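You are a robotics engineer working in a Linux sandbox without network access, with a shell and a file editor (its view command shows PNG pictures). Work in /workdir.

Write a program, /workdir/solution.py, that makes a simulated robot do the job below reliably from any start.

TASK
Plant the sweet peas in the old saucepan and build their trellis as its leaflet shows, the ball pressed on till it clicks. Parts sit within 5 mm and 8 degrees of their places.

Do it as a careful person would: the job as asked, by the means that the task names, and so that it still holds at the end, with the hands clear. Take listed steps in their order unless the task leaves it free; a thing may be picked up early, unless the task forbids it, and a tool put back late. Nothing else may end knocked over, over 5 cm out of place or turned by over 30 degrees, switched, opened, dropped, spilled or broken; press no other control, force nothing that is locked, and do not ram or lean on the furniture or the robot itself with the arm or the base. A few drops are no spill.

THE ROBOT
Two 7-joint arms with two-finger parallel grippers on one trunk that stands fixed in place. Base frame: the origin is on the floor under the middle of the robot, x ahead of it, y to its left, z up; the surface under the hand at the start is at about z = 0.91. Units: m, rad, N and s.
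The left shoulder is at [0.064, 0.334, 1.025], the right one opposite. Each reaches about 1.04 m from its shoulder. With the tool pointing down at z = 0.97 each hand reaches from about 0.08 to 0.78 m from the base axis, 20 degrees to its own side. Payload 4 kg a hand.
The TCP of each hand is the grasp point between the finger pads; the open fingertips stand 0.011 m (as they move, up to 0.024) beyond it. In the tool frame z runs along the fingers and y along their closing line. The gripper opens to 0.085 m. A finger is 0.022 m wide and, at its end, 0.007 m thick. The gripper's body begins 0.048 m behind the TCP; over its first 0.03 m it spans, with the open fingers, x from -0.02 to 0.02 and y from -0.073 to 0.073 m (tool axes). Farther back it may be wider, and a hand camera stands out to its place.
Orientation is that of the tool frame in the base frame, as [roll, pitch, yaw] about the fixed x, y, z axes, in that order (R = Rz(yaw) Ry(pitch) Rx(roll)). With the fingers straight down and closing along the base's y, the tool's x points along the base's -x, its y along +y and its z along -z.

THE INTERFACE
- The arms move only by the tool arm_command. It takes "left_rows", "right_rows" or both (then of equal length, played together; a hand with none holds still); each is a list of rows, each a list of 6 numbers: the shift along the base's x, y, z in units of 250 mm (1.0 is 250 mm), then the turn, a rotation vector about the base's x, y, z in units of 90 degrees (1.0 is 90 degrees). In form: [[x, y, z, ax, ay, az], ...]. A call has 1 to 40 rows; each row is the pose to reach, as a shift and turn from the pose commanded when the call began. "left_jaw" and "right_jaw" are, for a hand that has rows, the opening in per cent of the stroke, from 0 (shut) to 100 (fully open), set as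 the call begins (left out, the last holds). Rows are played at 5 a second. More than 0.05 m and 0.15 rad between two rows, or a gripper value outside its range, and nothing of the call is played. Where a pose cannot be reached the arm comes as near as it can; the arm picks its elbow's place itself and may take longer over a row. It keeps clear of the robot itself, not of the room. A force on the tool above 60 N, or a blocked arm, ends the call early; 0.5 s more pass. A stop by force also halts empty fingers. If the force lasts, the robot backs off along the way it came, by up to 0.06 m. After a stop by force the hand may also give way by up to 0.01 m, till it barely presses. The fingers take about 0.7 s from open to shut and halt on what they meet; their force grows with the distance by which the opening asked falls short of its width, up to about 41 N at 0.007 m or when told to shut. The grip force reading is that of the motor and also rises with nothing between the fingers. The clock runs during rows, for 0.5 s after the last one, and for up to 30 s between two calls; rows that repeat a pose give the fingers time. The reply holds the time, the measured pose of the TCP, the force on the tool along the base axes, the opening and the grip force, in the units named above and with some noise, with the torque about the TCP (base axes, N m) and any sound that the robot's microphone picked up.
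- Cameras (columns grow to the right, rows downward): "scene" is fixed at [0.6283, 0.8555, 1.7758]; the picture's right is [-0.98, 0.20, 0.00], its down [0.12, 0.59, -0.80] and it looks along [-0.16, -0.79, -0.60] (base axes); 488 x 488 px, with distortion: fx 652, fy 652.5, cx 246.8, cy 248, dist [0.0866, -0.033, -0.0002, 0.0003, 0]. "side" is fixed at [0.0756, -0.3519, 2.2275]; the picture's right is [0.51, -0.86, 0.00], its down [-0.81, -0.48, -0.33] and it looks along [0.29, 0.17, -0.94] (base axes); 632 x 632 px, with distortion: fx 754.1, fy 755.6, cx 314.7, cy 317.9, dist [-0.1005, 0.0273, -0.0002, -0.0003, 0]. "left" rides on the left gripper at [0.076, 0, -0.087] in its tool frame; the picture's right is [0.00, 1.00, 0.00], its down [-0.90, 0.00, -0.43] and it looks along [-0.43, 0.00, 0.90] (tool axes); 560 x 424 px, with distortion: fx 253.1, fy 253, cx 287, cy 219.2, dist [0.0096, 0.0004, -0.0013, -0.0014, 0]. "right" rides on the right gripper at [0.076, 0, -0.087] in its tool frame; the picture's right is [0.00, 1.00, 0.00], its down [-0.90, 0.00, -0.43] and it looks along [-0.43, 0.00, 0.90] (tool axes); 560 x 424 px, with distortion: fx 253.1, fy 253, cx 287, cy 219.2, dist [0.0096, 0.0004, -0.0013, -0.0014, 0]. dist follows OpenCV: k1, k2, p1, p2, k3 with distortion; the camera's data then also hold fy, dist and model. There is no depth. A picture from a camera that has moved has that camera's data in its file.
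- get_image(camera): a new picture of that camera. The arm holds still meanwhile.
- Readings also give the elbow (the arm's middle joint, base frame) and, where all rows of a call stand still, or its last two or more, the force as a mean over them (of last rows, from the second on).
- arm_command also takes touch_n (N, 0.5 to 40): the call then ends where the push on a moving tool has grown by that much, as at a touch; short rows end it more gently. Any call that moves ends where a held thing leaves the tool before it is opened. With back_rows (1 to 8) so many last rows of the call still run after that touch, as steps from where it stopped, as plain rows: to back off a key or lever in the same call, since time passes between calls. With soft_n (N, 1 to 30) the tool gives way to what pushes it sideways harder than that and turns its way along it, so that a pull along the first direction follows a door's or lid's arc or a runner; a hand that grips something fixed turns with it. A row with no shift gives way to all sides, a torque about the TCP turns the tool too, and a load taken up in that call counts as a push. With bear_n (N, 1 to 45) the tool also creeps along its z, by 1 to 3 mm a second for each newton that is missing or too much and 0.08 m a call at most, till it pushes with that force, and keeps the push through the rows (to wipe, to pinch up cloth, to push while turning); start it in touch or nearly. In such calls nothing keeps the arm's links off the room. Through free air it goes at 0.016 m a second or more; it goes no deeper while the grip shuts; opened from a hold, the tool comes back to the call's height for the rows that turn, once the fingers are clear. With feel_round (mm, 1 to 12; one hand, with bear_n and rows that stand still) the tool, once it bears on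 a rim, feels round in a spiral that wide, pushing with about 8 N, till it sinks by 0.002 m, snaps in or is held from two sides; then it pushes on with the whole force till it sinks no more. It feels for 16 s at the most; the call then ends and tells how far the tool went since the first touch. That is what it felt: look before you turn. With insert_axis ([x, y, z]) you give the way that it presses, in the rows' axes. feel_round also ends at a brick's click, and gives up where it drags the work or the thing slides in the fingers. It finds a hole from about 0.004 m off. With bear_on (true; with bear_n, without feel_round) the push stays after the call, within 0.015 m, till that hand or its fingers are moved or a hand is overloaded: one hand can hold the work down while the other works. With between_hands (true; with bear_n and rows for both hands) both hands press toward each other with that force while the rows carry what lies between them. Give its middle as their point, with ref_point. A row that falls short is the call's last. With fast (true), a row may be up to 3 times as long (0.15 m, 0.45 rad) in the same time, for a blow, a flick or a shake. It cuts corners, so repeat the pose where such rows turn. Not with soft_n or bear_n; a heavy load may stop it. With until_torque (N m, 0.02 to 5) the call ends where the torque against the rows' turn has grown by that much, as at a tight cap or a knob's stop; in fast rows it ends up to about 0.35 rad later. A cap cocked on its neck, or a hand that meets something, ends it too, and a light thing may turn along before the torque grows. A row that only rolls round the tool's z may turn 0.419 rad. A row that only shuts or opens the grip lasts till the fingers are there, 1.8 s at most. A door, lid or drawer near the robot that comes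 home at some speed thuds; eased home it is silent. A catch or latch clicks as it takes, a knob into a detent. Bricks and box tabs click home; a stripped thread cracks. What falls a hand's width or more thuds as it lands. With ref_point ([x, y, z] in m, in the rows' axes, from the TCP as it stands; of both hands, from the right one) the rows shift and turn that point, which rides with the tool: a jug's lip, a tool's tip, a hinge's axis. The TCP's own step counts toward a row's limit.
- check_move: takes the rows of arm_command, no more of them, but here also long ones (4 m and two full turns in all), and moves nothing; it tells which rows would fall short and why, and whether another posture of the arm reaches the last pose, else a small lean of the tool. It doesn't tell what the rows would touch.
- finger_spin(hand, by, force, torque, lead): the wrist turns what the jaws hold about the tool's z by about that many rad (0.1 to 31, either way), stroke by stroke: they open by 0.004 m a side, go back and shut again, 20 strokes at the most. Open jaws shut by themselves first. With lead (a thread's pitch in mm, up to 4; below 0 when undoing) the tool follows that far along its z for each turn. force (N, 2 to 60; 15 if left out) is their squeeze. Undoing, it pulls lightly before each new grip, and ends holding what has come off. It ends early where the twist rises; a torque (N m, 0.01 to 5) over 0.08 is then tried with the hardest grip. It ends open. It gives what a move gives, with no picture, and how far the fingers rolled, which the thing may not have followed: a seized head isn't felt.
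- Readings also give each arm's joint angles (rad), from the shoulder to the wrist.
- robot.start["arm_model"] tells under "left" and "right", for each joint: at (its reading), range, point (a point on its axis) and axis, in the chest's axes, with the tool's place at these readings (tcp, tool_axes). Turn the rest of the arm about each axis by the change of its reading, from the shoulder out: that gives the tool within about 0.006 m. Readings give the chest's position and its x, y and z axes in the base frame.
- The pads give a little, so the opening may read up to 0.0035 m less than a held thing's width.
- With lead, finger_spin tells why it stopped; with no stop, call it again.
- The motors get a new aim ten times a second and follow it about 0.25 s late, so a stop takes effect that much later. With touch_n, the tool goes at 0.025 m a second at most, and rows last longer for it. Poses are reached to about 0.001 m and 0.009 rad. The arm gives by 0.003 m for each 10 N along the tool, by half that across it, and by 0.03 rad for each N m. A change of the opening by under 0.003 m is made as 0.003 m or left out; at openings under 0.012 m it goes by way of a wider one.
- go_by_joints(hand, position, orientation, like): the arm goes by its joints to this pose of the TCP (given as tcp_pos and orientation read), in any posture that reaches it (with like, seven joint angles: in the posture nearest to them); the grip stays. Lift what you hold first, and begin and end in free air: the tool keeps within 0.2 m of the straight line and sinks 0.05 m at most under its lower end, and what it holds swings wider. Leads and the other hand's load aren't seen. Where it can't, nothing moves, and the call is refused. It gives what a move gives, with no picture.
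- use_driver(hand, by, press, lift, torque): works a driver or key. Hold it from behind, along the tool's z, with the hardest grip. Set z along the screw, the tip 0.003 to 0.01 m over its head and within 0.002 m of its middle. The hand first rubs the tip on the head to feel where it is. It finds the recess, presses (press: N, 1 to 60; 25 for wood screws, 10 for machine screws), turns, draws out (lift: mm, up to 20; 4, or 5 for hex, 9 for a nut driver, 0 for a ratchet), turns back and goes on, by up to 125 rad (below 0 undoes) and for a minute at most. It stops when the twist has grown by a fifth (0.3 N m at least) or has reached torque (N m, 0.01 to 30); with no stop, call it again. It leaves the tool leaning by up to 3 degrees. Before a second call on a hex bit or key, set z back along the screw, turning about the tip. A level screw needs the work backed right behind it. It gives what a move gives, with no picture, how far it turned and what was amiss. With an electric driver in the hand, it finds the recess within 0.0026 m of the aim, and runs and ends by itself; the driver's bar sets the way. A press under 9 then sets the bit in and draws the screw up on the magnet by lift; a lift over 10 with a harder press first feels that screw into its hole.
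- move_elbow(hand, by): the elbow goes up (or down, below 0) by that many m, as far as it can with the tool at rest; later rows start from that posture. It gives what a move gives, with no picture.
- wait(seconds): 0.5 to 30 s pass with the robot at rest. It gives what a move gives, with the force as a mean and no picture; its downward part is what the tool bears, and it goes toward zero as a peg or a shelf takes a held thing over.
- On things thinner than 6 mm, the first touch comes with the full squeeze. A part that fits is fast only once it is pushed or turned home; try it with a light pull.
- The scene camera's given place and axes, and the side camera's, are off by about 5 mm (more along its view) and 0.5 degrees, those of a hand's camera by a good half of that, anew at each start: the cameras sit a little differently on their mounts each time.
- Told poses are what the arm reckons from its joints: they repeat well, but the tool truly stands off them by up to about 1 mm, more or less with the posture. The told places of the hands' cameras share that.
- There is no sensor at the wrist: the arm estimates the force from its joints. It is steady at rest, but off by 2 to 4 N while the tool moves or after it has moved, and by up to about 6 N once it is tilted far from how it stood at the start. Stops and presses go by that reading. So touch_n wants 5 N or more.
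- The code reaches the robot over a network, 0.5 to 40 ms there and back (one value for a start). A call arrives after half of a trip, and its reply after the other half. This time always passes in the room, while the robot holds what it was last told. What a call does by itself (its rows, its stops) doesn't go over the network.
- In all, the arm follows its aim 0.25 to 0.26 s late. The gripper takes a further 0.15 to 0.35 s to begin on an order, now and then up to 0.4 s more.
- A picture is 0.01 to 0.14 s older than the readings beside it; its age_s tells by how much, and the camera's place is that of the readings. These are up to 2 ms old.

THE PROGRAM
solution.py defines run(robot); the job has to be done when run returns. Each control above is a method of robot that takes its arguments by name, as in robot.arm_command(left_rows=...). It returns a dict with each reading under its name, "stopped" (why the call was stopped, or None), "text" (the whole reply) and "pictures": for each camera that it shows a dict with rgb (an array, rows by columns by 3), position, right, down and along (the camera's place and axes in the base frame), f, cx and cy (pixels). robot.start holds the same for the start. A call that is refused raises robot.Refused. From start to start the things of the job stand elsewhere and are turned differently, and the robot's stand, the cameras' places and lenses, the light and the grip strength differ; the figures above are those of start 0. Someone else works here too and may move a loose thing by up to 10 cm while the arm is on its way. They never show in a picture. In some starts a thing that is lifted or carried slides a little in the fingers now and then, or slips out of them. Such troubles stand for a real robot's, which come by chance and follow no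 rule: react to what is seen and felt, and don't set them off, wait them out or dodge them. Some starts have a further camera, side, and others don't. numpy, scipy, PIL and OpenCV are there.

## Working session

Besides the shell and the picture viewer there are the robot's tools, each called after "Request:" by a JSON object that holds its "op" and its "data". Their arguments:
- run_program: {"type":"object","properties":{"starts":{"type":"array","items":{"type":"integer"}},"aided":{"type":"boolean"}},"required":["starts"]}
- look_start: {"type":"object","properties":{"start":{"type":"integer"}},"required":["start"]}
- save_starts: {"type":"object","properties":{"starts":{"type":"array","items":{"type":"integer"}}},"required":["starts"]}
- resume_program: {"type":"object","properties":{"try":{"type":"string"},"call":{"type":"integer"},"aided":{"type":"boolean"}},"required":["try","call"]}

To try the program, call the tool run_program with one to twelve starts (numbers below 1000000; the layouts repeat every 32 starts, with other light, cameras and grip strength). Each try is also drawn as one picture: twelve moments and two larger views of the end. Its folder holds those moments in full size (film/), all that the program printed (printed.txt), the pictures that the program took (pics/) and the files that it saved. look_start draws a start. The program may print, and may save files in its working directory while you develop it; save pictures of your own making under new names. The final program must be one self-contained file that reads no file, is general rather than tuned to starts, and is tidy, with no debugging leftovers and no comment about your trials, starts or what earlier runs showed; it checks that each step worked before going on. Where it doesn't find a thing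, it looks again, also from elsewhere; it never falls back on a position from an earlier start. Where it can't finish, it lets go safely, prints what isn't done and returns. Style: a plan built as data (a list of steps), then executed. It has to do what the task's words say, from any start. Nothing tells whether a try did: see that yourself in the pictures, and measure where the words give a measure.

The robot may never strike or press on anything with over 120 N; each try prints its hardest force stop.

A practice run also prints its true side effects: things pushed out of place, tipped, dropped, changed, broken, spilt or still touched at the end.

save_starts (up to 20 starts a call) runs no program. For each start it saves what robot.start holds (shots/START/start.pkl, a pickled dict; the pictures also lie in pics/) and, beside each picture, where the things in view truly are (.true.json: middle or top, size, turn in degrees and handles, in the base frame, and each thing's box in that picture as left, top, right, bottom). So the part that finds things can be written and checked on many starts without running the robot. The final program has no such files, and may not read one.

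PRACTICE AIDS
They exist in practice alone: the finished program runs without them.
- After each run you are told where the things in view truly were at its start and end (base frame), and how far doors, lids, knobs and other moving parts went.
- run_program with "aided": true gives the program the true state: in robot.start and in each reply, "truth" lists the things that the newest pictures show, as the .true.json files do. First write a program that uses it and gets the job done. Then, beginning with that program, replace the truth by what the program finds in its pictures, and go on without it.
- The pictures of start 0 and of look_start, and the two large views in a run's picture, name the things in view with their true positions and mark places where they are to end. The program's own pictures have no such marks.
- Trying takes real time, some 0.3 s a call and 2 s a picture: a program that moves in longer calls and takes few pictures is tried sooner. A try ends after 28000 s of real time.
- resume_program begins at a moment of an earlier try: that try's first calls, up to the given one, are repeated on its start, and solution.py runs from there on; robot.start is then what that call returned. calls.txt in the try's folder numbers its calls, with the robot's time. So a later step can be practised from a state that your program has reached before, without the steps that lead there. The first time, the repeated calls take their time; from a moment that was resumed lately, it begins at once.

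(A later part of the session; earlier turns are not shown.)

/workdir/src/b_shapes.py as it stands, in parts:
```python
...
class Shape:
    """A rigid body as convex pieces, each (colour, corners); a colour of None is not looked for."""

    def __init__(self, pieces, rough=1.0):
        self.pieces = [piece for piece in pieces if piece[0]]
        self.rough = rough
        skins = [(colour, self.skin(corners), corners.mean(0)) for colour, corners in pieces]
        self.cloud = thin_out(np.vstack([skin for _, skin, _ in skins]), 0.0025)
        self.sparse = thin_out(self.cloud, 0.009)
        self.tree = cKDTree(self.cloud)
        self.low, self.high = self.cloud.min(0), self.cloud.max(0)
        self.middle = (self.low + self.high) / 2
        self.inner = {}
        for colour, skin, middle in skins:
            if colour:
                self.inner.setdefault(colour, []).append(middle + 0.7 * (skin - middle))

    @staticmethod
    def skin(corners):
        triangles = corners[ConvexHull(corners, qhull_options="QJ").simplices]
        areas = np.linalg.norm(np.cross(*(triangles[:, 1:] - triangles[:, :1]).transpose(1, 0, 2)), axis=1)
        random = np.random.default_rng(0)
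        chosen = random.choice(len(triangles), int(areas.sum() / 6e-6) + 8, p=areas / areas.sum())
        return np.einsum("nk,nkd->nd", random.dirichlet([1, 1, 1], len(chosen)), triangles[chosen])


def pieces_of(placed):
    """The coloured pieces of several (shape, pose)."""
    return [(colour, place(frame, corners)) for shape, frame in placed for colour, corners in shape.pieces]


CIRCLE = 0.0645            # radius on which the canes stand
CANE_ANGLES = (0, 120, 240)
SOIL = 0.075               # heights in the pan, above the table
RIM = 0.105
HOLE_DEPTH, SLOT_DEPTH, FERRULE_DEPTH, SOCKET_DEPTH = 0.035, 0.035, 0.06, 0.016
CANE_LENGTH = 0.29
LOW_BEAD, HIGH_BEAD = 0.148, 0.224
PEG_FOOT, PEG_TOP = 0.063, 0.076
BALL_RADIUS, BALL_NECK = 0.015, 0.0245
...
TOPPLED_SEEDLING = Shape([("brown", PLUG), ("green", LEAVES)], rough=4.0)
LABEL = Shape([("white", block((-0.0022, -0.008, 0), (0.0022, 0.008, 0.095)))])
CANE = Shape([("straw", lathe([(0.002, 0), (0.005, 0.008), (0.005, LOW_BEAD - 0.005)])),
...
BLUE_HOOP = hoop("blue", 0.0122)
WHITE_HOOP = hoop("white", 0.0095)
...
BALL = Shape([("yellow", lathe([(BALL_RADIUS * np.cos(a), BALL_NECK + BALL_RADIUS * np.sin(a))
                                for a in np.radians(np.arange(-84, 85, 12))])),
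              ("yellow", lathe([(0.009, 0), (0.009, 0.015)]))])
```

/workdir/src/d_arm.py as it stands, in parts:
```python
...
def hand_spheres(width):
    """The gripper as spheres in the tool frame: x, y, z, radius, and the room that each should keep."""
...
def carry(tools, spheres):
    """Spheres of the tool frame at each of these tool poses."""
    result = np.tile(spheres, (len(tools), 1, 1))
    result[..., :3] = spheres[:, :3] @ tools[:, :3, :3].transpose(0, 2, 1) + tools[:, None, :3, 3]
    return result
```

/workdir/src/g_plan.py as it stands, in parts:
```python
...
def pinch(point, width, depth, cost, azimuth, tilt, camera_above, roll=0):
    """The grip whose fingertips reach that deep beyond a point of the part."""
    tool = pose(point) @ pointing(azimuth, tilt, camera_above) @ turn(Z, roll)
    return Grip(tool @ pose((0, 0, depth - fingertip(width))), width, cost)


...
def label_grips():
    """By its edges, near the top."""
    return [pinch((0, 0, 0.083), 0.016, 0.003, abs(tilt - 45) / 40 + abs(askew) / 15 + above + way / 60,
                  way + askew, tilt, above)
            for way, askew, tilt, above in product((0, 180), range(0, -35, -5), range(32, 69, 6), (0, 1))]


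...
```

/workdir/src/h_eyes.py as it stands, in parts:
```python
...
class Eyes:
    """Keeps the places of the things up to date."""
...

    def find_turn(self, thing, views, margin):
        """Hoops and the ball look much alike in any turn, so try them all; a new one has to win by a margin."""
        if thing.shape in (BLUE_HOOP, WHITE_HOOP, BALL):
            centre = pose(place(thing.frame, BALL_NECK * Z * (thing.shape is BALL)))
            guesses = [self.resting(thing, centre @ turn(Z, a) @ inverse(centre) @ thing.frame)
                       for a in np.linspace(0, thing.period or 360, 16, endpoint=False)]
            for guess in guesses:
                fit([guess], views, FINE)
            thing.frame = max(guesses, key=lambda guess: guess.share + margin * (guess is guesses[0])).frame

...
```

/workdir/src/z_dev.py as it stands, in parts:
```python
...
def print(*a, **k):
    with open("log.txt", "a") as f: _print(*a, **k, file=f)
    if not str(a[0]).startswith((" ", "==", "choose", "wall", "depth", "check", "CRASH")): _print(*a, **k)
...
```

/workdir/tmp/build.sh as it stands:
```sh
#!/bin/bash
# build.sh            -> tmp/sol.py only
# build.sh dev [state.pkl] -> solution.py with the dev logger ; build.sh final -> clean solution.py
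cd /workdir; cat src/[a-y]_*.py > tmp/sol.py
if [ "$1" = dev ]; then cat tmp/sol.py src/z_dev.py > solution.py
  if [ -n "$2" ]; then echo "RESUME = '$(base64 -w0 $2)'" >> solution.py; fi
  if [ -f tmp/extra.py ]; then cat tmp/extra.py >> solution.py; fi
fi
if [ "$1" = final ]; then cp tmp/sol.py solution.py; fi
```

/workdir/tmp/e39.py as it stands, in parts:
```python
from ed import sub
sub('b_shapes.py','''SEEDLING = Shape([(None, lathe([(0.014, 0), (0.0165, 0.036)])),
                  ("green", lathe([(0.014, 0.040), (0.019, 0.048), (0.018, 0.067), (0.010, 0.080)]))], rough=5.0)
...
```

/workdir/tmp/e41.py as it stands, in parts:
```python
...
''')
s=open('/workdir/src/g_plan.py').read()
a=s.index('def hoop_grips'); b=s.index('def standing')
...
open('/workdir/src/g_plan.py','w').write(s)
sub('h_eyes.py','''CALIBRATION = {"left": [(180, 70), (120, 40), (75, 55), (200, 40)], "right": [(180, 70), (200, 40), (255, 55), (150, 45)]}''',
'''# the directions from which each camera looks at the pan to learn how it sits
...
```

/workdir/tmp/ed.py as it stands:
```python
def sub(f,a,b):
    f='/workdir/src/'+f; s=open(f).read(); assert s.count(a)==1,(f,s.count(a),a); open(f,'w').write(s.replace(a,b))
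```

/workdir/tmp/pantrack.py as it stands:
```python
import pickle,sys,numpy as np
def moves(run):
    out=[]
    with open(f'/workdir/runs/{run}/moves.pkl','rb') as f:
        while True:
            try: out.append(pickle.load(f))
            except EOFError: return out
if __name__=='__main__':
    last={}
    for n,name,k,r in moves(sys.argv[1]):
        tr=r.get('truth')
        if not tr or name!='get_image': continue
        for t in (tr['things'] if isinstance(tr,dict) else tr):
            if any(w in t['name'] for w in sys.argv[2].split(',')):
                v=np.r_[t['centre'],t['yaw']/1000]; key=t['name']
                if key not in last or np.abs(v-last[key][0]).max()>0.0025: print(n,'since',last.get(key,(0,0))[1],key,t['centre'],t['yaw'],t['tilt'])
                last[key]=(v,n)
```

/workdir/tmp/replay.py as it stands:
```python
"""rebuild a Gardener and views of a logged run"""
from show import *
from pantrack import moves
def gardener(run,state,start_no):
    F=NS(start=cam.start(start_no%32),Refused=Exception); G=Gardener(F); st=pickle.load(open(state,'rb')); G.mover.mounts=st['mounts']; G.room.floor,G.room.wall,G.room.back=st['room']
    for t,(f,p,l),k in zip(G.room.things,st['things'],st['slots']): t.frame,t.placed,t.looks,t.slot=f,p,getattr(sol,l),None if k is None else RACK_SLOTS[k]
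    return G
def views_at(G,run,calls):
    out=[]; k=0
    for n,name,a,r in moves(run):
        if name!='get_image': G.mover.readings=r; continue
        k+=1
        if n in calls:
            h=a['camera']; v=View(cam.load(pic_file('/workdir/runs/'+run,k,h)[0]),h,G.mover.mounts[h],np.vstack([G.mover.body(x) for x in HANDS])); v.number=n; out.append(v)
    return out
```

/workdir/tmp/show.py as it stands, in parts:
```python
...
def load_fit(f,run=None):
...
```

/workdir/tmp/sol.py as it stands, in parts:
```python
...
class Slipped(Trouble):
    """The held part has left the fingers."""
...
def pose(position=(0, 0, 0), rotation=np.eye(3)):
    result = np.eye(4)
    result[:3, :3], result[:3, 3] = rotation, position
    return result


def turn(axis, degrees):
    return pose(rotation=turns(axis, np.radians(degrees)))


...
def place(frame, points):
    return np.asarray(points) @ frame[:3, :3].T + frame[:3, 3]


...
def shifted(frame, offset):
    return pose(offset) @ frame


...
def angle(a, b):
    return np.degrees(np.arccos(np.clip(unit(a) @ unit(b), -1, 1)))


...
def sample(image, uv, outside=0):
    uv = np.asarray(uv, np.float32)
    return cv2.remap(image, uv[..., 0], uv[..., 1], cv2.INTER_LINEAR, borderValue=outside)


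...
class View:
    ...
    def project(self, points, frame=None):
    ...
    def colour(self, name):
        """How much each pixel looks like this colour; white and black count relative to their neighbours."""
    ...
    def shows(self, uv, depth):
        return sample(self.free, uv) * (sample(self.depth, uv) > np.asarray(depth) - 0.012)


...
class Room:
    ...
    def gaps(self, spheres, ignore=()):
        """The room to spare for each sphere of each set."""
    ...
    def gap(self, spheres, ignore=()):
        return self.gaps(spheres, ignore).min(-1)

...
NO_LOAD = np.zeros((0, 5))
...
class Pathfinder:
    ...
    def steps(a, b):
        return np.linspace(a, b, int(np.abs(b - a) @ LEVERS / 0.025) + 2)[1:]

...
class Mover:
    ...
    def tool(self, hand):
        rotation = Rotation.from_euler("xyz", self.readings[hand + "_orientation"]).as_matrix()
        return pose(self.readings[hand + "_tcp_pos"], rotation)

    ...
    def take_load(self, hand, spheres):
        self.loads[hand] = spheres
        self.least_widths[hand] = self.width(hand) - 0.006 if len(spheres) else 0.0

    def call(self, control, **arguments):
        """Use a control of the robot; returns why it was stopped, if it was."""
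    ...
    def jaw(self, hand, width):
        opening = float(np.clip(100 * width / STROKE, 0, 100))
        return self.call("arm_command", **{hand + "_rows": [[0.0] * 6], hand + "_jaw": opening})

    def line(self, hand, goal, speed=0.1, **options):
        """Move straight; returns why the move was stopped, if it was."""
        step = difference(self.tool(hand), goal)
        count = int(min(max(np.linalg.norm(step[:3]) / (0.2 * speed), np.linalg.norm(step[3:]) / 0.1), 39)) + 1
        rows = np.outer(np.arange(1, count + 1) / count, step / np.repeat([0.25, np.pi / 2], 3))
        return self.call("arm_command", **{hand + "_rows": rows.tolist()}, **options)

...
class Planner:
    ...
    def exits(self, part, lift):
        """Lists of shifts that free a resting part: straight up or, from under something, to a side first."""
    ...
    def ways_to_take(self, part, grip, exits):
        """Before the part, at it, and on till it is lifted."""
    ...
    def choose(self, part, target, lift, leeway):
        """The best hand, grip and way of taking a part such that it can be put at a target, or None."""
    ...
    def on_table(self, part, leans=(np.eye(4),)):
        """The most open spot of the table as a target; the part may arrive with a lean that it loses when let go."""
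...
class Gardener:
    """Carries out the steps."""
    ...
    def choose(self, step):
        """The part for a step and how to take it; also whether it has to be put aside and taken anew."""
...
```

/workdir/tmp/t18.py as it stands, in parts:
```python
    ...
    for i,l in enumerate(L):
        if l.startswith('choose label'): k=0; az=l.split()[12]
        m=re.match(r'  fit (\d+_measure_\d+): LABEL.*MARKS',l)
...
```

View /workdir/tmp/a.png

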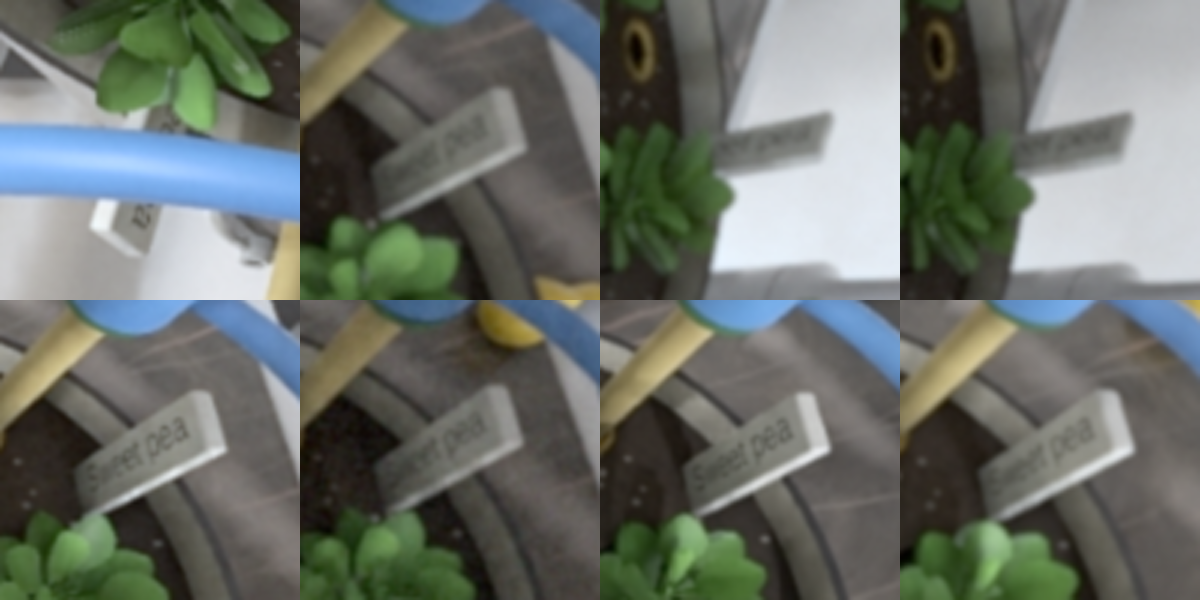

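```bash
cd /workdir/tmp; cat > e42.py <<'E'
from ed import sub
sub('b_shapes.py','''CANE_LENGTH = 0.29
''','''CANE_LENGTH, LABEL_LENGTH = 0.29, 0.095
''')
sub('b_shapes.py','(0.0022, 0.008, 0.095)','(0.0022, 0.008, LABEL_LENGTH)')
sub('g_plan.py','''    """By its edges, near the top."""
    return [pinch((0, 0, 0.083), 0.016, 0.003, abs(tilt - 45) / 40 + abs(askew) / 15 + above + way / 60,
                  way + askew, tilt, above)
            for way, askew, tilt, above in product((0, 180), range(0, -35, -5), range(32, 69, 6), (0, 1))]
''','''    """By its edges, near the top; where it lies flat, with the fingers' corners."""
    grips = [pinch((0, 0, 0.083), 0.016, 0.003, abs(tilt - 45) / 40 + abs(askew) / 15 + above + way / 60,
                   way + askew, tilt, above)
             for way, askew, tilt, above in product((0, 180), range(0, -35, -5), range(32, 69, 6), (0, 1))]
    for height, tilt, above in product((0.088, 0.078, 0.055, 0.03), (45, 55, 65, 75, 90, 110), (0, 1)):
        corner = place(turn(Y, -tilt), 0.011 * X)
        point = (0.0016 - abs(corner[0]), 0, height - corner[2])
        grips.append(pinch(point, 0.016, 0, 7 + abs(tilt - 75) / 20 + above - 10 * height, 0, tilt, above))
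    return grips
''')
sub('h_eyes.py','''    def find_turn(self, thing, views, margin):
        """Hoops and the ball look much alike in any turn, so try them all; a new one has to win by a margin."""
        if thing.shape in (BLUE_HOOP, WHITE_HOOP, BALL):
''','''    @staticmethod
    def writing_lead(frame, views):
        """How much more writing (dark between light margins) the upper half of a lying label bears than the lower."""
        heights = np.linspace(0.007, LABEL_LENGTH - 0.007, 40)
        face = [[(-0.0022, y, z) for z in heights] for y in (-0.0055, 0.0055, -0.0015, 0.0015)]
        lead, total = 0, 1
        for view in views:
            uv, depth = view.project(place(frame, face))
            white, shown = sample(view.colour("white"), uv), view.shows(uv, depth).min(0)
            weights = shown * shown[::-1] * (0.2 / depth.mean()) ** 2
            lead += (weights * (white[:2] - white[2:]).sum(0)) @ np.sign(heights - LABEL_LENGTH / 2)
            total += weights.sum() / 2
        return lead / total

    def find_turn(self, thing, views, margin):
        """Some things look much alike in other turns, so try those too; a new one has to win by a margin."""
        if thing.shape is LABEL and thing.frame[2, 2] < 0.5 and self.writing_lead(thing.frame, views) < -margin:
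            thing.frame = thing.frame @ pose(LABEL_LENGTH * Z) @ turn(X, 180)
        if thing.shape in (BLUE_HOOP, WHITE_HOOP, BALL):
''')
E
python e42.py; bash build.sh; cat > t25.py <<'E'
from replay import *
for run,no in (('036_start195',195),('033_start98',98)):
    states=sorted(glob.glob(f'/workdir/runs/{run}/state_*.pkl'),key=lambda f:int(f.split('_')[-1][:-4]))
    for f in sorted(glob.glob(f'/workdir/runs/{run}/fit_*confirm*.pkl')):
        d=load_fit(f)
        if d['before'][0][0]!='LABEL' or d['after'][0][2,2]>0.5: continue
        print(run,f[-18:],[round(float(Eyes.writing_lead(d['after'][0],[v])),3) for v in d['views']],place(d['after'][0],[0*Z,0.095*Z])[:,:2].ravel())
        last=d
    G=gardener(run,states[-1],no); G.mover.readings=[r for n,nm,a,r in moves(run) if nm!='get_image'][-1]
    lab=G.room.things[5]; lab.frame=last['after'][0]; G.eyes.find_turn(lab,last['views'],0); G.eyes.find_again=lambda *a,**k:None
    t=time.time()
    try: o=G.choose(G.steps[3]); print(o[1:3],G.room.leeway,o[3].cost,angle(o[3].tool[:3,2],-Z),o[3].tool[:3,3],time.time()-t)
    except Trouble as e: print(e,time.time()-t)
E
python t25.py
```

```text
Traceback (most recent call last):
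  File "/workdir/tmp/t25.py", line 5, in <module>
    d=load_fit(f)
  File "/workdir/tmp/show.py", line 16, in load_fit
    d['views']=V; d['shapes']=[getattr(sol,b[0]) for b in d['before']]
                               ~~~~~~~^^^^^^^^^^
AttributeError: module 'sol' has no attribute '?'
```

```bash
cd /workdir/tmp; sed -i "s/getattr(sol,b\[0\]) for b in d\['before'\]/getattr(sol,b[0],None) for b in d['before']/" show.py; python t25.py
```

```text
036_start195 190_confirm_62.pkl [0.0, -0.149, -0.153] [ 0.4896 -0.3835  0.5408 -0.3035]
036_start195 197_confirm_63.pkl [-0.121, 0.0] [ 0.4907 -0.3837  0.5416 -0.3035]
036_start195 205_confirm_64.pkl [0.147, 0.0] [ 0.5424 -0.3037  0.4913 -0.3838]
036_start195 212_confirm_65.pkl [0.146, 0.0] [ 0.5418 -0.3037  0.4906 -0.3837]
036_start195 219_confirm_66.pkl [0.135, 0.0] [ 0.5419 -0.3035  0.4908 -0.3836]
no grip fits the label 4.817643404006958
033_start98 250_confirm_64.pkl [0.017] [ 0.2494 -0.0123  0.249   0.0827]
(False, 'left') 0 7.12 54.99999999999999 [-0.0248  0.      0.0931] 0.9488511085510254
```

```bash
cd /workdir/tmp; cat > t26.py <<'E'
from replay import *
run,no='036_start195',195
states=sorted(glob.glob(f'/workdir/runs/{run}/state_*.pkl'),key=lambda f:int(f.split('_')[-1][:-4]))
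last=load_fit(f'/workdir/runs/{run}/fit_212_confirm_65.pkl')
G=gardener(run,states[-1],no); G.mover.readings=[r for n,nm,a,r in moves(run) if nm!='get_image'][-1]
lab=G.room.things[5]; lab.frame=last['after'][0]; P=G.planner; R=G.room
print('ball',place(R.things[9].frame,BALL_NECK*Z))
for lee in (0,0.004):
  R.leeway=lee; ex=P.exits(lab,0.05)
  for g in lab.grips:
    if g.cost<5 or g.tool[2,0]>0.01: continue
    hold=lab.frame@g.tool; sp=carry(hold[None],hand_spheres(0.03)); gaps=R.gaps(sp)[0]; k=gaps.argmin()
    who=[t.name for t in R.things if R.gap(sp,[x for x in R.things if x is not t])[0]<min(R.gap(sp,R.things)[0],0)-1e-9]
    if gaps.min()>-0.004: print(lee,round(g.cost,2),g.tool[:3,3].round(3),round(angle(g.tool[:3,2],-Z)),round(gaps.min(),4),who,'takes',len(list(P.ways_to_take(lab,g,ex))))
E
python t26.py
```

```text
ball [ 0.4668 -0.3209  0.9246]
0 7.62 [-0.024  0.     0.098] 45 -0.0024 ['rack'] takes 0
0.004 7.62 [-0.024  0.     0.098] 45 0.0016 [] takes 1
0.004 7.12 [-0.025  0.     0.093] 55 -0.0012 ['rack'] takes 0
0.004 6.62 [-0.025  0.     0.088] 65 -0.002 ['rack'] takes 0
0.004 6.12 [-0.025  0.     0.084] 75 -0.0022 ['rack', 'cane 2'] takes 0
0.004 6.87 [-0.023  0.     0.077] 90 -0.0019 ['rack'] takes 0
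0.004 7.72 [-0.024  0.     0.088] 45 -0.0023 ['rack'] takes 0
0.004 7.22 [-0.025  0.     0.083] 55 -0.0023 ['rack'] takes 0
0.004 6.72 [-0.025  0.     0.078] 65 -0.0015 ['rack'] takes 0
0.004 6.22 [-0.025  0.     0.074] 75 -0.0028 ['rack', 'cane 2'] takes 0
0.004 6.97 [-0.023  0.     0.067] 90 -0.0022 ['rack', 'cane 2'] takes 0
0.004 7.45 [-0.025  0.     0.06 ] 55 -0.0029 ['rack'] takes 0
0.004 6.95 [-0.025  0.     0.055] 65 -0.002 ['rack'] takes 0
0.004 7.45 [-0.023  0.     0.019] 90 -0.0034 ['saucepan'] takes 0
```

```bash
cd /workdir/tmp; cat > extra.py <<'E'

DROPPED = set()
_take = Gardener.take
def take(s, step):
    _take(s, step)
    if s.held.part.shape is LABEL and not DROPPED:
        DROPPED.add(1); hand = s.held.hand
        (_, entry, seated, away), _ = s.carry([s.planner.on_table(s.held.part, [turn(s.held.in_tool[1, :3], way * lean) for way in (1, -1)]) for lean in (30, 45, 60, 75, 90)])
        s.mover.line(hand, shifted(entry, 0.02 * Z)); print(f"  FORCED DROP {s.held.part.name}")
        s.mover.take_load(hand, NO_LOAD); s.mover.jaw(hand, s.held.width + 0.012); s.mover.call("wait", seconds=2.0)
        raise Slipped("forced")
Gardener.take = take
_mp = make_plan
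def make_plan():
    a, b = _mp(); return a, b[:4]
E
bash build.sh dev
```

```text
(no output)
```

Request:
{"op": "run_program", "data": {"starts": [224,227,229,233,235], "aided": true}}

```text
start 224: the program ran to its end; ended at 359 s after 251 calls; force stops 0; side effects: none; picture: runs/037_start224/film.png
truly, at the start (base frame, m): old red saucepan middle [0.496, -0.034, 0.962], turned -85.0 degrees; white trellis hoop middle [0.315, -0.343, 0.918], turned 177.0 degrees; sweet pea seedling middle [0.304, -0.021, 0.951], turned -93.0 degrees; blue trellis hoop middle [0.561, 0.131, 0.918], turned -73.0 degrees; sweet pea seedling middle [0.334, -0.111, 0.951], turned -55.0 degrees; beaded cane middle [0.477, -0.391, 1.06], turned -77.0 degrees; sweet pea label middle [0.487, -0.44, 0.962], turned -78.0 degrees; sweet pea seedling middle [0.33, -0.203, 0.951], turned -175.0 degrees; beaded cane middle [0.466, -0.342, 1.06], turned -77.0 degrees; beaded cane middle [0.455, -0.293, 1.06], turned -77.0 degrees; green trellis dome middle [0.34, 0.119, 0.948], turned -83.0 degrees; yellow ball finial middle [0.265, -0.224, 0.925], turned -154.0 degrees; cane rack middle [0.471, -0.366, 0.93], turned -78.0 degrees; trellis leaflet middle [0.766, -0.06, 1.043], turned -90.0 degrees; small pink saucer middle [0.602, 0.33, 0.919], turned -90.0 degrees; bare succulent middle [0.722, 0.27, 0.945], turned -90.0 degrees
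truly, at the end (base frame, m): old red saucepan middle [0.496, -0.034, 0.962], turned -85.0 degrees; white trellis hoop middle [0.315, -0.343, 0.918], turned 177.0 degrees; sweet pea seedling middle [0.461, -0.104, 0.991], turned -129.0 degrees; blue trellis hoop middle [0.561, 0.131, 0.918], turned -73.0 degrees; sweet pea seedling middle [0.517, -0.065, 0.991], turned -62.0 degrees; beaded cane middle [0.476, -0.391, 1.06], turned -77.0 degrees; sweet pea label middle [0.44, -0.141, 0.998], turned 95.0 degrees; sweet pea seedling middle [0.526, -0.132, 0.991], turned -173.0 degrees; beaded cane middle [0.466, -0.342, 1.06], turned -77.0 degrees; beaded cane middle [0.455, -0.293, 1.06], turned -77.0 degrees; green trellis dome middle [0.34, 0.119, 0.948], turned -83.0 degrees; yellow ball finial middle [0.265, -0.224, 0.925], turned -154.0 degrees; cane rack middle [0.471, -0.366, 0.93], turned -77.0 degrees; trellis leaflet middle [0.766, -0.06, 1.043], turned -90.0 degrees
The label has slipped out of the fingers.
All steps are done.

start 227: the program ran to its end; ended at 719 s after 453 calls; force stops 0; side effects: none; picture: runs/037_start227/film.png
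truly, at the start (base frame, m): old red saucepan middle [0.502, -0.125, 0.962], turned -90.0 degrees; white trellis hoop middle [0.422, -0.47, 0.918], turned -4.0 degrees; sweet pea seedling middle [0.351, -0.118, 0.951], turned -86.0 degrees; blue trellis hoop middle [0.61, -0.015, 0.918], turned -85.0 degrees; sweet pea seedling middle [0.327, -0.217, 0.951], turned -157.0 degrees; beaded cane middle [0.592, -0.47, 1.06], turned -69.0 degrees; sweet pea label middle [0.61, -0.516, 0.962], turned -69.0 degrees; sweet pea seedling middle [0.36, -0.3, 0.951], turned -1.0 degrees; beaded cane middle [0.575, -0.423, 1.06], turned -69.0 degrees; beaded cane middle [0.557, -0.376, 1.06], turned -69.0 degrees; green trellis dome middle [0.447, 0.062, 0.948], turned -81.0 degrees; yellow ball finial middle [0.471, -0.323, 0.925], turned -20.0 degrees; cane rack middle [0.583, -0.446, 0.93], turned -69.0 degrees; small pink saucer middle [0.652, 0.23, 0.919], turned -90.0 degrees; bare succulent middle [0.772, 0.17, 0.945], turned -90.0 degrees; trellis leaflet middle [0.816, -0.16, 1.043], turned -90.0 degrees
truly, at the end (base frame, m): old red saucepan middle [0.502, -0.125, 0.962], turned -90.0 degrees; white trellis hoop middle [0.422, -0.47, 0.918], turned -4.0 degrees; sweet pea seedling middle [0.523, -0.156, 0.991], turned -95.0 degrees; blue trellis hoop middle [0.61, -0.015, 0.918], turned -85.0 degrees; sweet pea seedling middle [0.523, -0.226, 0.991], turned -179.0 degrees; beaded cane middle [0.592, -0.47, 1.06], turned -69.0 degrees; sweet pea label middle [0.388, -0.077, 0.912], turned 130.0 degrees; sweet pea seedling middle [0.463, -0.189, 0.991], turned 12.0 degrees; beaded cane middle [0.574, -0.423, 1.06], turned -69.0 degrees; beaded cane middle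 [0.556, -0.376, 1.06], turned -69.0 degrees; green trellis dome middle [0.447, 0.062, 0.948], turned -81.0 degrees; yellow ball finial middle [0.471, -0.323, 0.925], turned -20.0 degrees; small pink saucer middle [0.652, 0.23, 0.919], turned -90.0 degrees; cane rack middle [0.583, -0.446, 0.93], turned -69.0 degrees
The label has slipped out of the fingers.
Giving up: step 'stand the label in its slot' keeps failing.
Not done: stand the label in its slot.

start 229: the program ran to its end; ended at 709 s after 442 calls; force stops 0; side effects: none; picture: runs/037_start229/film.png
truly, at the start (base frame, m): old red saucepan middle [0.452, -0.025, 0.962], turned -90.0 degrees; white trellis hoop middle [0.312, -0.413, 0.918], turned 140.0 degrees; sweet pea seedling middle [0.317, -0.019, 0.951], turned -56.0 degrees; blue trellis hoop middle [0.545, 0.13, 0.918], turned -92.0 degrees; sweet pea seedling middle [0.433, -0.223, 0.951], turned -115.0 degrees; beaded cane middle [0.544, -0.367, 1.06], turned -97.0 degrees; sweet pea label middle [0.538, -0.417, 0.962], turned -97.0 degrees; sweet pea seedling middle [0.279, -0.164, 0.951], turned 176.0 degrees; beaded cane middle [0.55, -0.318, 1.06], turned -97.0 degrees; beaded cane middle [0.556, -0.268, 1.06], turned -97.0 degrees; green trellis dome middle [0.338, 0.099, 0.948], turned -89.0 degrees; yellow ball finial middle [0.453, -0.29, 0.925], turned -161.0 degrees; cane rack middle [0.547, -0.343, 0.93], turned -97.0 degrees; small pink saucer middle [0.602, 0.33, 0.919], turned -90.0 degrees
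truly, at the end (base frame, m): old red saucepan middle [0.452, -0.025, 0.962], turned -90.0 degrees; white trellis hoop middle [0.312, -0.413, 0.918], turned 140.0 degrees; sweet pea seedling middle [0.472, -0.123, 0.991], turned -77.0 degrees; blue trellis hoop middle [0.545, 0.13, 0.918], turned -92.0 degrees; sweet pea seedling middle [0.473, -0.057, 0.991], turned -101.0 degrees; beaded cane middle [0.544, -0.367, 1.06], turned -97.0 degrees; sweet pea label middle [0.337, -0.247, 0.912], turned -169.0 degrees; sweet pea seedling middle [0.412, -0.089, 0.991], turned 172.0 degrees; beaded cane middle [0.55, -0.318, 1.06], turned -97.0 degrees; beaded cane middle [0.556, -0.268, 1.06], turned -97.0 degrees; green trellis dome middle [0.338, 0.099, 0.948], turned -89.0 degrees; yellow ball finial middle [0.453, -0.29, 0.925], turned -161.0 degrees; trellis leaflet middle [0.766, -0.06, 1.043], turned -90.0 degrees; cane rack middle [0.547, -0.343, 0.93], turned -97.0 degrees; bare succulent middle [0.722, 0.27, 0.945], turned -90.0 degrees; small pink saucer middle [0.602, 0.33, 0.919], turned -90.0 degrees
The label has slipped out of the fingers.
Giving up: step 'stand the label in its slot' keeps failing.
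Not done: stand the label in its slot.

start 233: the program ran to its end; ended at 363 s after 248 calls; force stops 0; side effects: none; picture: runs/037_start233/film.png
truly, at the start (base frame, m): old red saucepan middle [0.552, -0.028, 0.962], turned -93.0 degrees; white trellis hoop middle [0.4, -0.377, 0.918], turned 38.0 degrees; sweet pea seedling middle [0.342, -0.021, 0.951], turned -107.0 degrees; blue trellis hoop middle [0.603, 0.167, 0.918], turned -90.0 degrees; sweet pea seedling middle [0.373, -0.201, 0.951], turned 26.0 degrees; beaded cane middle [0.582, -0.371, 1.06], turned -82.0 degrees; sweet pea label middle [0.588, -0.42, 0.962], turned -82.0 degrees; sweet pea seedling middle [0.359, -0.115, 0.951], turned 103.0 degrees; beaded cane middle [0.575, -0.321, 1.06], turned -82.0 degrees; beaded cane middle [0.568, -0.272, 1.06], turned -82.0 degrees; green trellis dome middle [0.401, 0.137, 0.948], turned -86.0 degrees; yellow ball finial middle [0.441, -0.236, 0.925], turned 34.0 degrees; cane rack middle [0.578, -0.346, 0.93], turned -82.0 degrees
truly, at the end (base frame, m): old red saucepan middle [0.552, -0.028, 0.962], turned -93.0 degrees; white trellis hoop middle [0.4, -0.377, 0.918], turned 38.0 degrees; sweet pea seedling middle [0.509, -0.092, 0.991], turned -127.0 degrees; blue trellis hoop middle [0.603, 0.167, 0.918], turned -90.0 degrees; sweet pea seedling middle [0.566, -0.128, 0.991], turned 26.0 degrees; beaded cane middle [0.702, -0.392, 1.06], turned -70.0 degrees; sweet pea label middle [0.803, -0.33, 0.912], turned -36.0 degrees; sweet pea seedling middle [0.57, -0.058, 0.991], turned 99.0 degrees; beaded cane middle [0.679, -0.348, 1.06], turned -85.0 degrees; beaded cane middle [0.656, -0.303, 1.06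], turned -68.0 degrees; green trellis dome middle [0.401, 0.137, 0.948], turned -86.0 degrees; yellow ball finial middle [0.441, -0.236, 0.925], turned 34.0 degrees; cane rack middle [0.69, -0.37, 0.93], turned -63.0 degrees
The label has slipped out of the fingers.
Step 'stand the label in its slot': no grip fits the label.
Step 'stand the label in its slot': no grip fits the label.
Step 'stand the label in its slot': the fingers did not close on the label.
Step 'stand the label in its slot': the fingers did not close on the label.
Step 'stand the label in its slot': the fingers did not close on the label.
Step 'stand the label in its slot': the fingers did not close on the label.
Giving up: step 'stand the label in its slot' keeps failing.
Not done: stand the label in its slot.

start 235: the program ran to its end; ended at 624 s after 383 calls; force stops 0; side effects: none; picture: runs/037_start235/film.png
truly, at the start (base frame, m): old red saucepan middle [0.402, -0.125, 0.962], turned -90.0 degrees; white trellis hoop middle [0.337, -0.485, 0.918], turned -12.0 degrees; sweet pea seedling middle [0.251, -0.115, 0.951], turned -86.0 degrees; blue trellis hoop middle [0.48, 0.048, 0.918], turned -76.0 degrees; sweet pea seedling middle [0.555, -0.248, 0.951], turned 23.0 degrees; beaded cane middle [0.547, -0.431, 1.06], turned -90.0 degrees; sweet pea label middle [0.546, -0.481, 0.962], turned -90.0 degrees; sweet pea seedling middle [0.322, -0.332, 0.951], turned 78.0 degrees; beaded cane middle [0.547, -0.381, 1.06], turned -90.0 degrees; beaded cane middle [0.547, -0.331, 1.06], turned -90.0 degrees; green trellis dome middle [0.296, -0.01, 0.948], turned -92.0 degrees; yellow ball finial middle [0.572, -0.539, 0.925], turned -5.0 degrees; cane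 rack middle [0.547, -0.406, 0.93], turned -90.0 degrees; small pink saucer middle [0.552, 0.23, 0.919], turned -90.0 degrees; trellis leaflet middle [0.716, -0.16, 1.043], turned -90.0 degrees; bare succulent middle [0.672, 0.17, 0.945], turned -90.0 degrees
truly, at the end (base frame, m): old red saucepan middle [0.402, -0.125, 0.962], turned -90.0 degrees; white trellis hoop middle [0.337, -0.485, 0.918], turned -12.0 degrees; sweet pea seedling middle [0.361, -0.189, 0.991], turned -80.0 degrees; blue trellis hoop middle [0.48, 0.048, 0.918], turned -76.0 degrees; sweet pea seedling middle [0.422, -0.224, 0.991], turned 38.0 degrees; beaded cane middle [0.547, -0.431, 1.06], turned -90.0 degrees; sweet pea label middle [0.338, -0.227, 0.997], turned -90.0 degrees; sweet pea seedling middle [0.421, -0.154, 0.991], turned 105.0 degrees; beaded cane middle [0.547, -0.381, 1.06], turned -90.0 degrees; beaded cane middle [0.547, -0.331, 1.06], turned -90.0 degrees; green trellis dome middle [0.296, -0.01, 0.948], turned -92.0 degrees; yellow ball finial middle [0.572, -0.539, 0.925], turned -5.0 degrees; cane rack middle [0.547, -0.406, 0.93], turned -90.0 degrees
The label has slipped out of the fingers.
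All steps are done.
```

```bash
cd /workdir; for r in 224 227 229 235 233; do echo == $r; awk '/^choose label/{p=1} p' runs/037_start$r/log.txt | grep "^choose\|False label\|True label\|FORCED\|^Step" | sed 's/choose label//; s/leeway/lee/; s/w 0.016//; s/true z//' | cut -c1-100 | head -8; done; python tmp/pantrack.py 037_start233 rack,label | cut -c1-100
```

```text
== 224
 right aside False lee 0.004  tilt 50 az -25 above 0 at [ 0.4871 -0.4409  0.9152]
   False label: err[0.9 -0.1 -0.3] [0.91, 0.915] tilt 90 yaw 168.0 (mine -188.5)
 right aside True lee 0.004  tilt 110 az 0 above 0 at [ 0.3643 -0.1435  0.9124]
   False label: err[0.5 -0.5 -0.1] [0.91, 0.915] tilt 90 yaw 170.0 (mine -139.0)
 left aside False lee 0  tilt 55 az 0 above 0 at [ 0.3312 -0.0763  0.9122]
   True label: err[-0.5 0.3 2.0] [0.95, 1.045] tilt 2 yaw 95.0 (mine -85.1)
== 227
 right aside False lee 0  tilt 56 az -20 above 0 at [ 0.6094 -0.5172  0.915 ]
  FORCED DROP label
   False label: err[8.3 5.8 -0.0] [0.91, 0.915] tilt 90 yaw 121.0 (mine 77.6)
 right aside True lee 0  tilt 75 az 0 above 0 at [ 0.4232 -0.053   0.9122]
   False label: err[-1.1 -0.3 0.0] [0.91, 0.915] tilt 90 yaw 129.0 (mine -216.6)
 right aside True lee 0  tilt 75 az 0 above 0 at [ 0.4158 -0.0533  0.9122]
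   False label: err[-0.4 -0.3 0.0] [0.91, 0.915] tilt 90 yaw 129.0 (mine -227.4)
 right aside True lee 0  tilt 75 az 0 above 0 at [ 0.4244 -0.0462  0.9122]
== 229
 right aside False lee 0  tilt 44 az 0 above 0 at [ 0.5383 -0.4167  0.915 ]
  FORCED DROP label
   False label: err[0.1 -0.1 -0.1] [0.91, 0.915] tilt 90 yaw -170.0 (mine -188.6)
 right aside True lee 0  tilt 75 az 0 above 0 at [ 0.3308 -0.2173  0.9121]
   False label: err[0.1 0.5 -0.2] [0.91, 0.915] tilt 90 yaw -170.0 (mine -30.5)
 right aside True lee 0  tilt 75 az 0 above 0 at [ 0.3288 -0.1997  0.9121]
   False label: err[0.4 0.3 -0.3] [0.91, 0.915] tilt 90 yaw -170.0 (mine -212.3)
 right aside True lee 0  tilt 75 az 0 above 0 at [ 0.3293 -0.1998  0.9119]
== 235
 right aside False lee 0  tilt 32 az 0 above 0 at [ 0.5449 -0.4808  0.915 ]
  FORCED DROP label
   False label: err[-1.5 -0.2 0.2] [0.91, 0.915] tilt 90 yaw -131.0 (mine -41.3)
 right aside True lee 0  tilt 75 az 0 above 0 at [ 0.2633 -0.3192  0.9124]
   False label: err[-6.2 1.4 0.0] [0.91, 0.915] tilt 90 yaw -111.0 (mine -96.6)
 right aside True lee 0  tilt 75 az 0 above 0 at [ 0.2374 -0.3184  0.9122]
   False label: err[-0.9 -0.1 0.0] [0.91, 0.915] tilt 90 yaw -110.0 (mine -87.0)
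 right aside True lee 0  tilt 75 az 0 above 0 at [ 0.2485 -0.3233  0.9122]
== 233
 right aside False lee 0  tilt 56 az -10 above 0 at [ 0.5881 -0.4209  0.9151]
   False label: err[-333.0 -176.4 -0.2] [0.91, 0.915] tilt 90 yaw -36.0 (mine -261.5)
Step 'stand the label in its slot': no grip fits the label.
Step 'stand the label in its slot': no grip fits the label.
 left aside False lee 0  tilt 75 az 0 above 0 at [ 0.3    -0.112   0.9122]
Step 'stand the label in its slot': the fingers did not close on the label.
 left aside False lee 0  tilt 75 az 0 above 0 at [ 0.2996 -0.1134  0.9122]
Step 'stand the label in its slot': the fingers did not close on the label.
1 since 0 sweet pea label [0.588, -0.42, 0.962] -82.0 0
1 since 0 cane rack [0.578, -0.346, 0.93] -82.0 0
181 since 169 sweet pea label [0.803, -0.33, 0.912] -36.0 90
181 since 169 cane rack [0.69, -0.37, 0.93] -63.0 0
```

```bash
cd /workdir; ls; ls tmp | head -80; wc -l src/*.py; ls runs | tail -20
```

```text
pics
runs
shots
solution.py
src
start0
tmp
a.png
arm0.py
b.png
build.sh
cam.py
col.py
crop.py
dev.py
dev_backup.py
diag.py
drift.pkl
drift.py
dry.sh
dur.pkl
dur.py
e1.py
e2.py
e3.py
e30.py
e31.py
e32.py
e33.py
e34.py
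e35.py
e36.py
e37.py
e38.py
e39.py
e4.py
e40.py
e41.py
e42.py
e5.py
e6.py
ed.py
extra.py
extra_drops.py
f1.txt
f2.txt
fake.py
griperr.py
kin.py
ld.py
lib0.py
lib1.py
mkstate.py
mont.py
o1.txt
o2.txt
pantrack.py
qual.py
refus.py
replay.py
s1.txt
s2.txt
scene_0.png
scene_1.png
show.py
side_0.png
side_1.png
sol.py
st.pkl
sum.py
surv.py
surv2.py
t1.py
t10.py
t11.py
t12.py
t13.py
t14.py
t15.py
t16.py
t17.py
t18.py
t19.py
t19b.py
t2.py
t20.py
t21.py
   110 src/a_geometry.py
   120 src/b_shapes.py
   308 src/c_vision.py
   127 src/d_arm.py
    85 src/e_room.py
   373 src/f_mover.py
   159 src/g_plan.py
   266 src/h_eyes.py
   458 src/i_job.py
   128 src/z_dev.py
  2134 total
035_start165
035_start166
035_start170
036_start192
036_start193
036_start195
036_start196
036_start199
036_start200
036_start201
036_start202
036_start204
036_start205
036_start206
036_start207
037_start224
037_start227
037_start229
037_start233
037_start235
```

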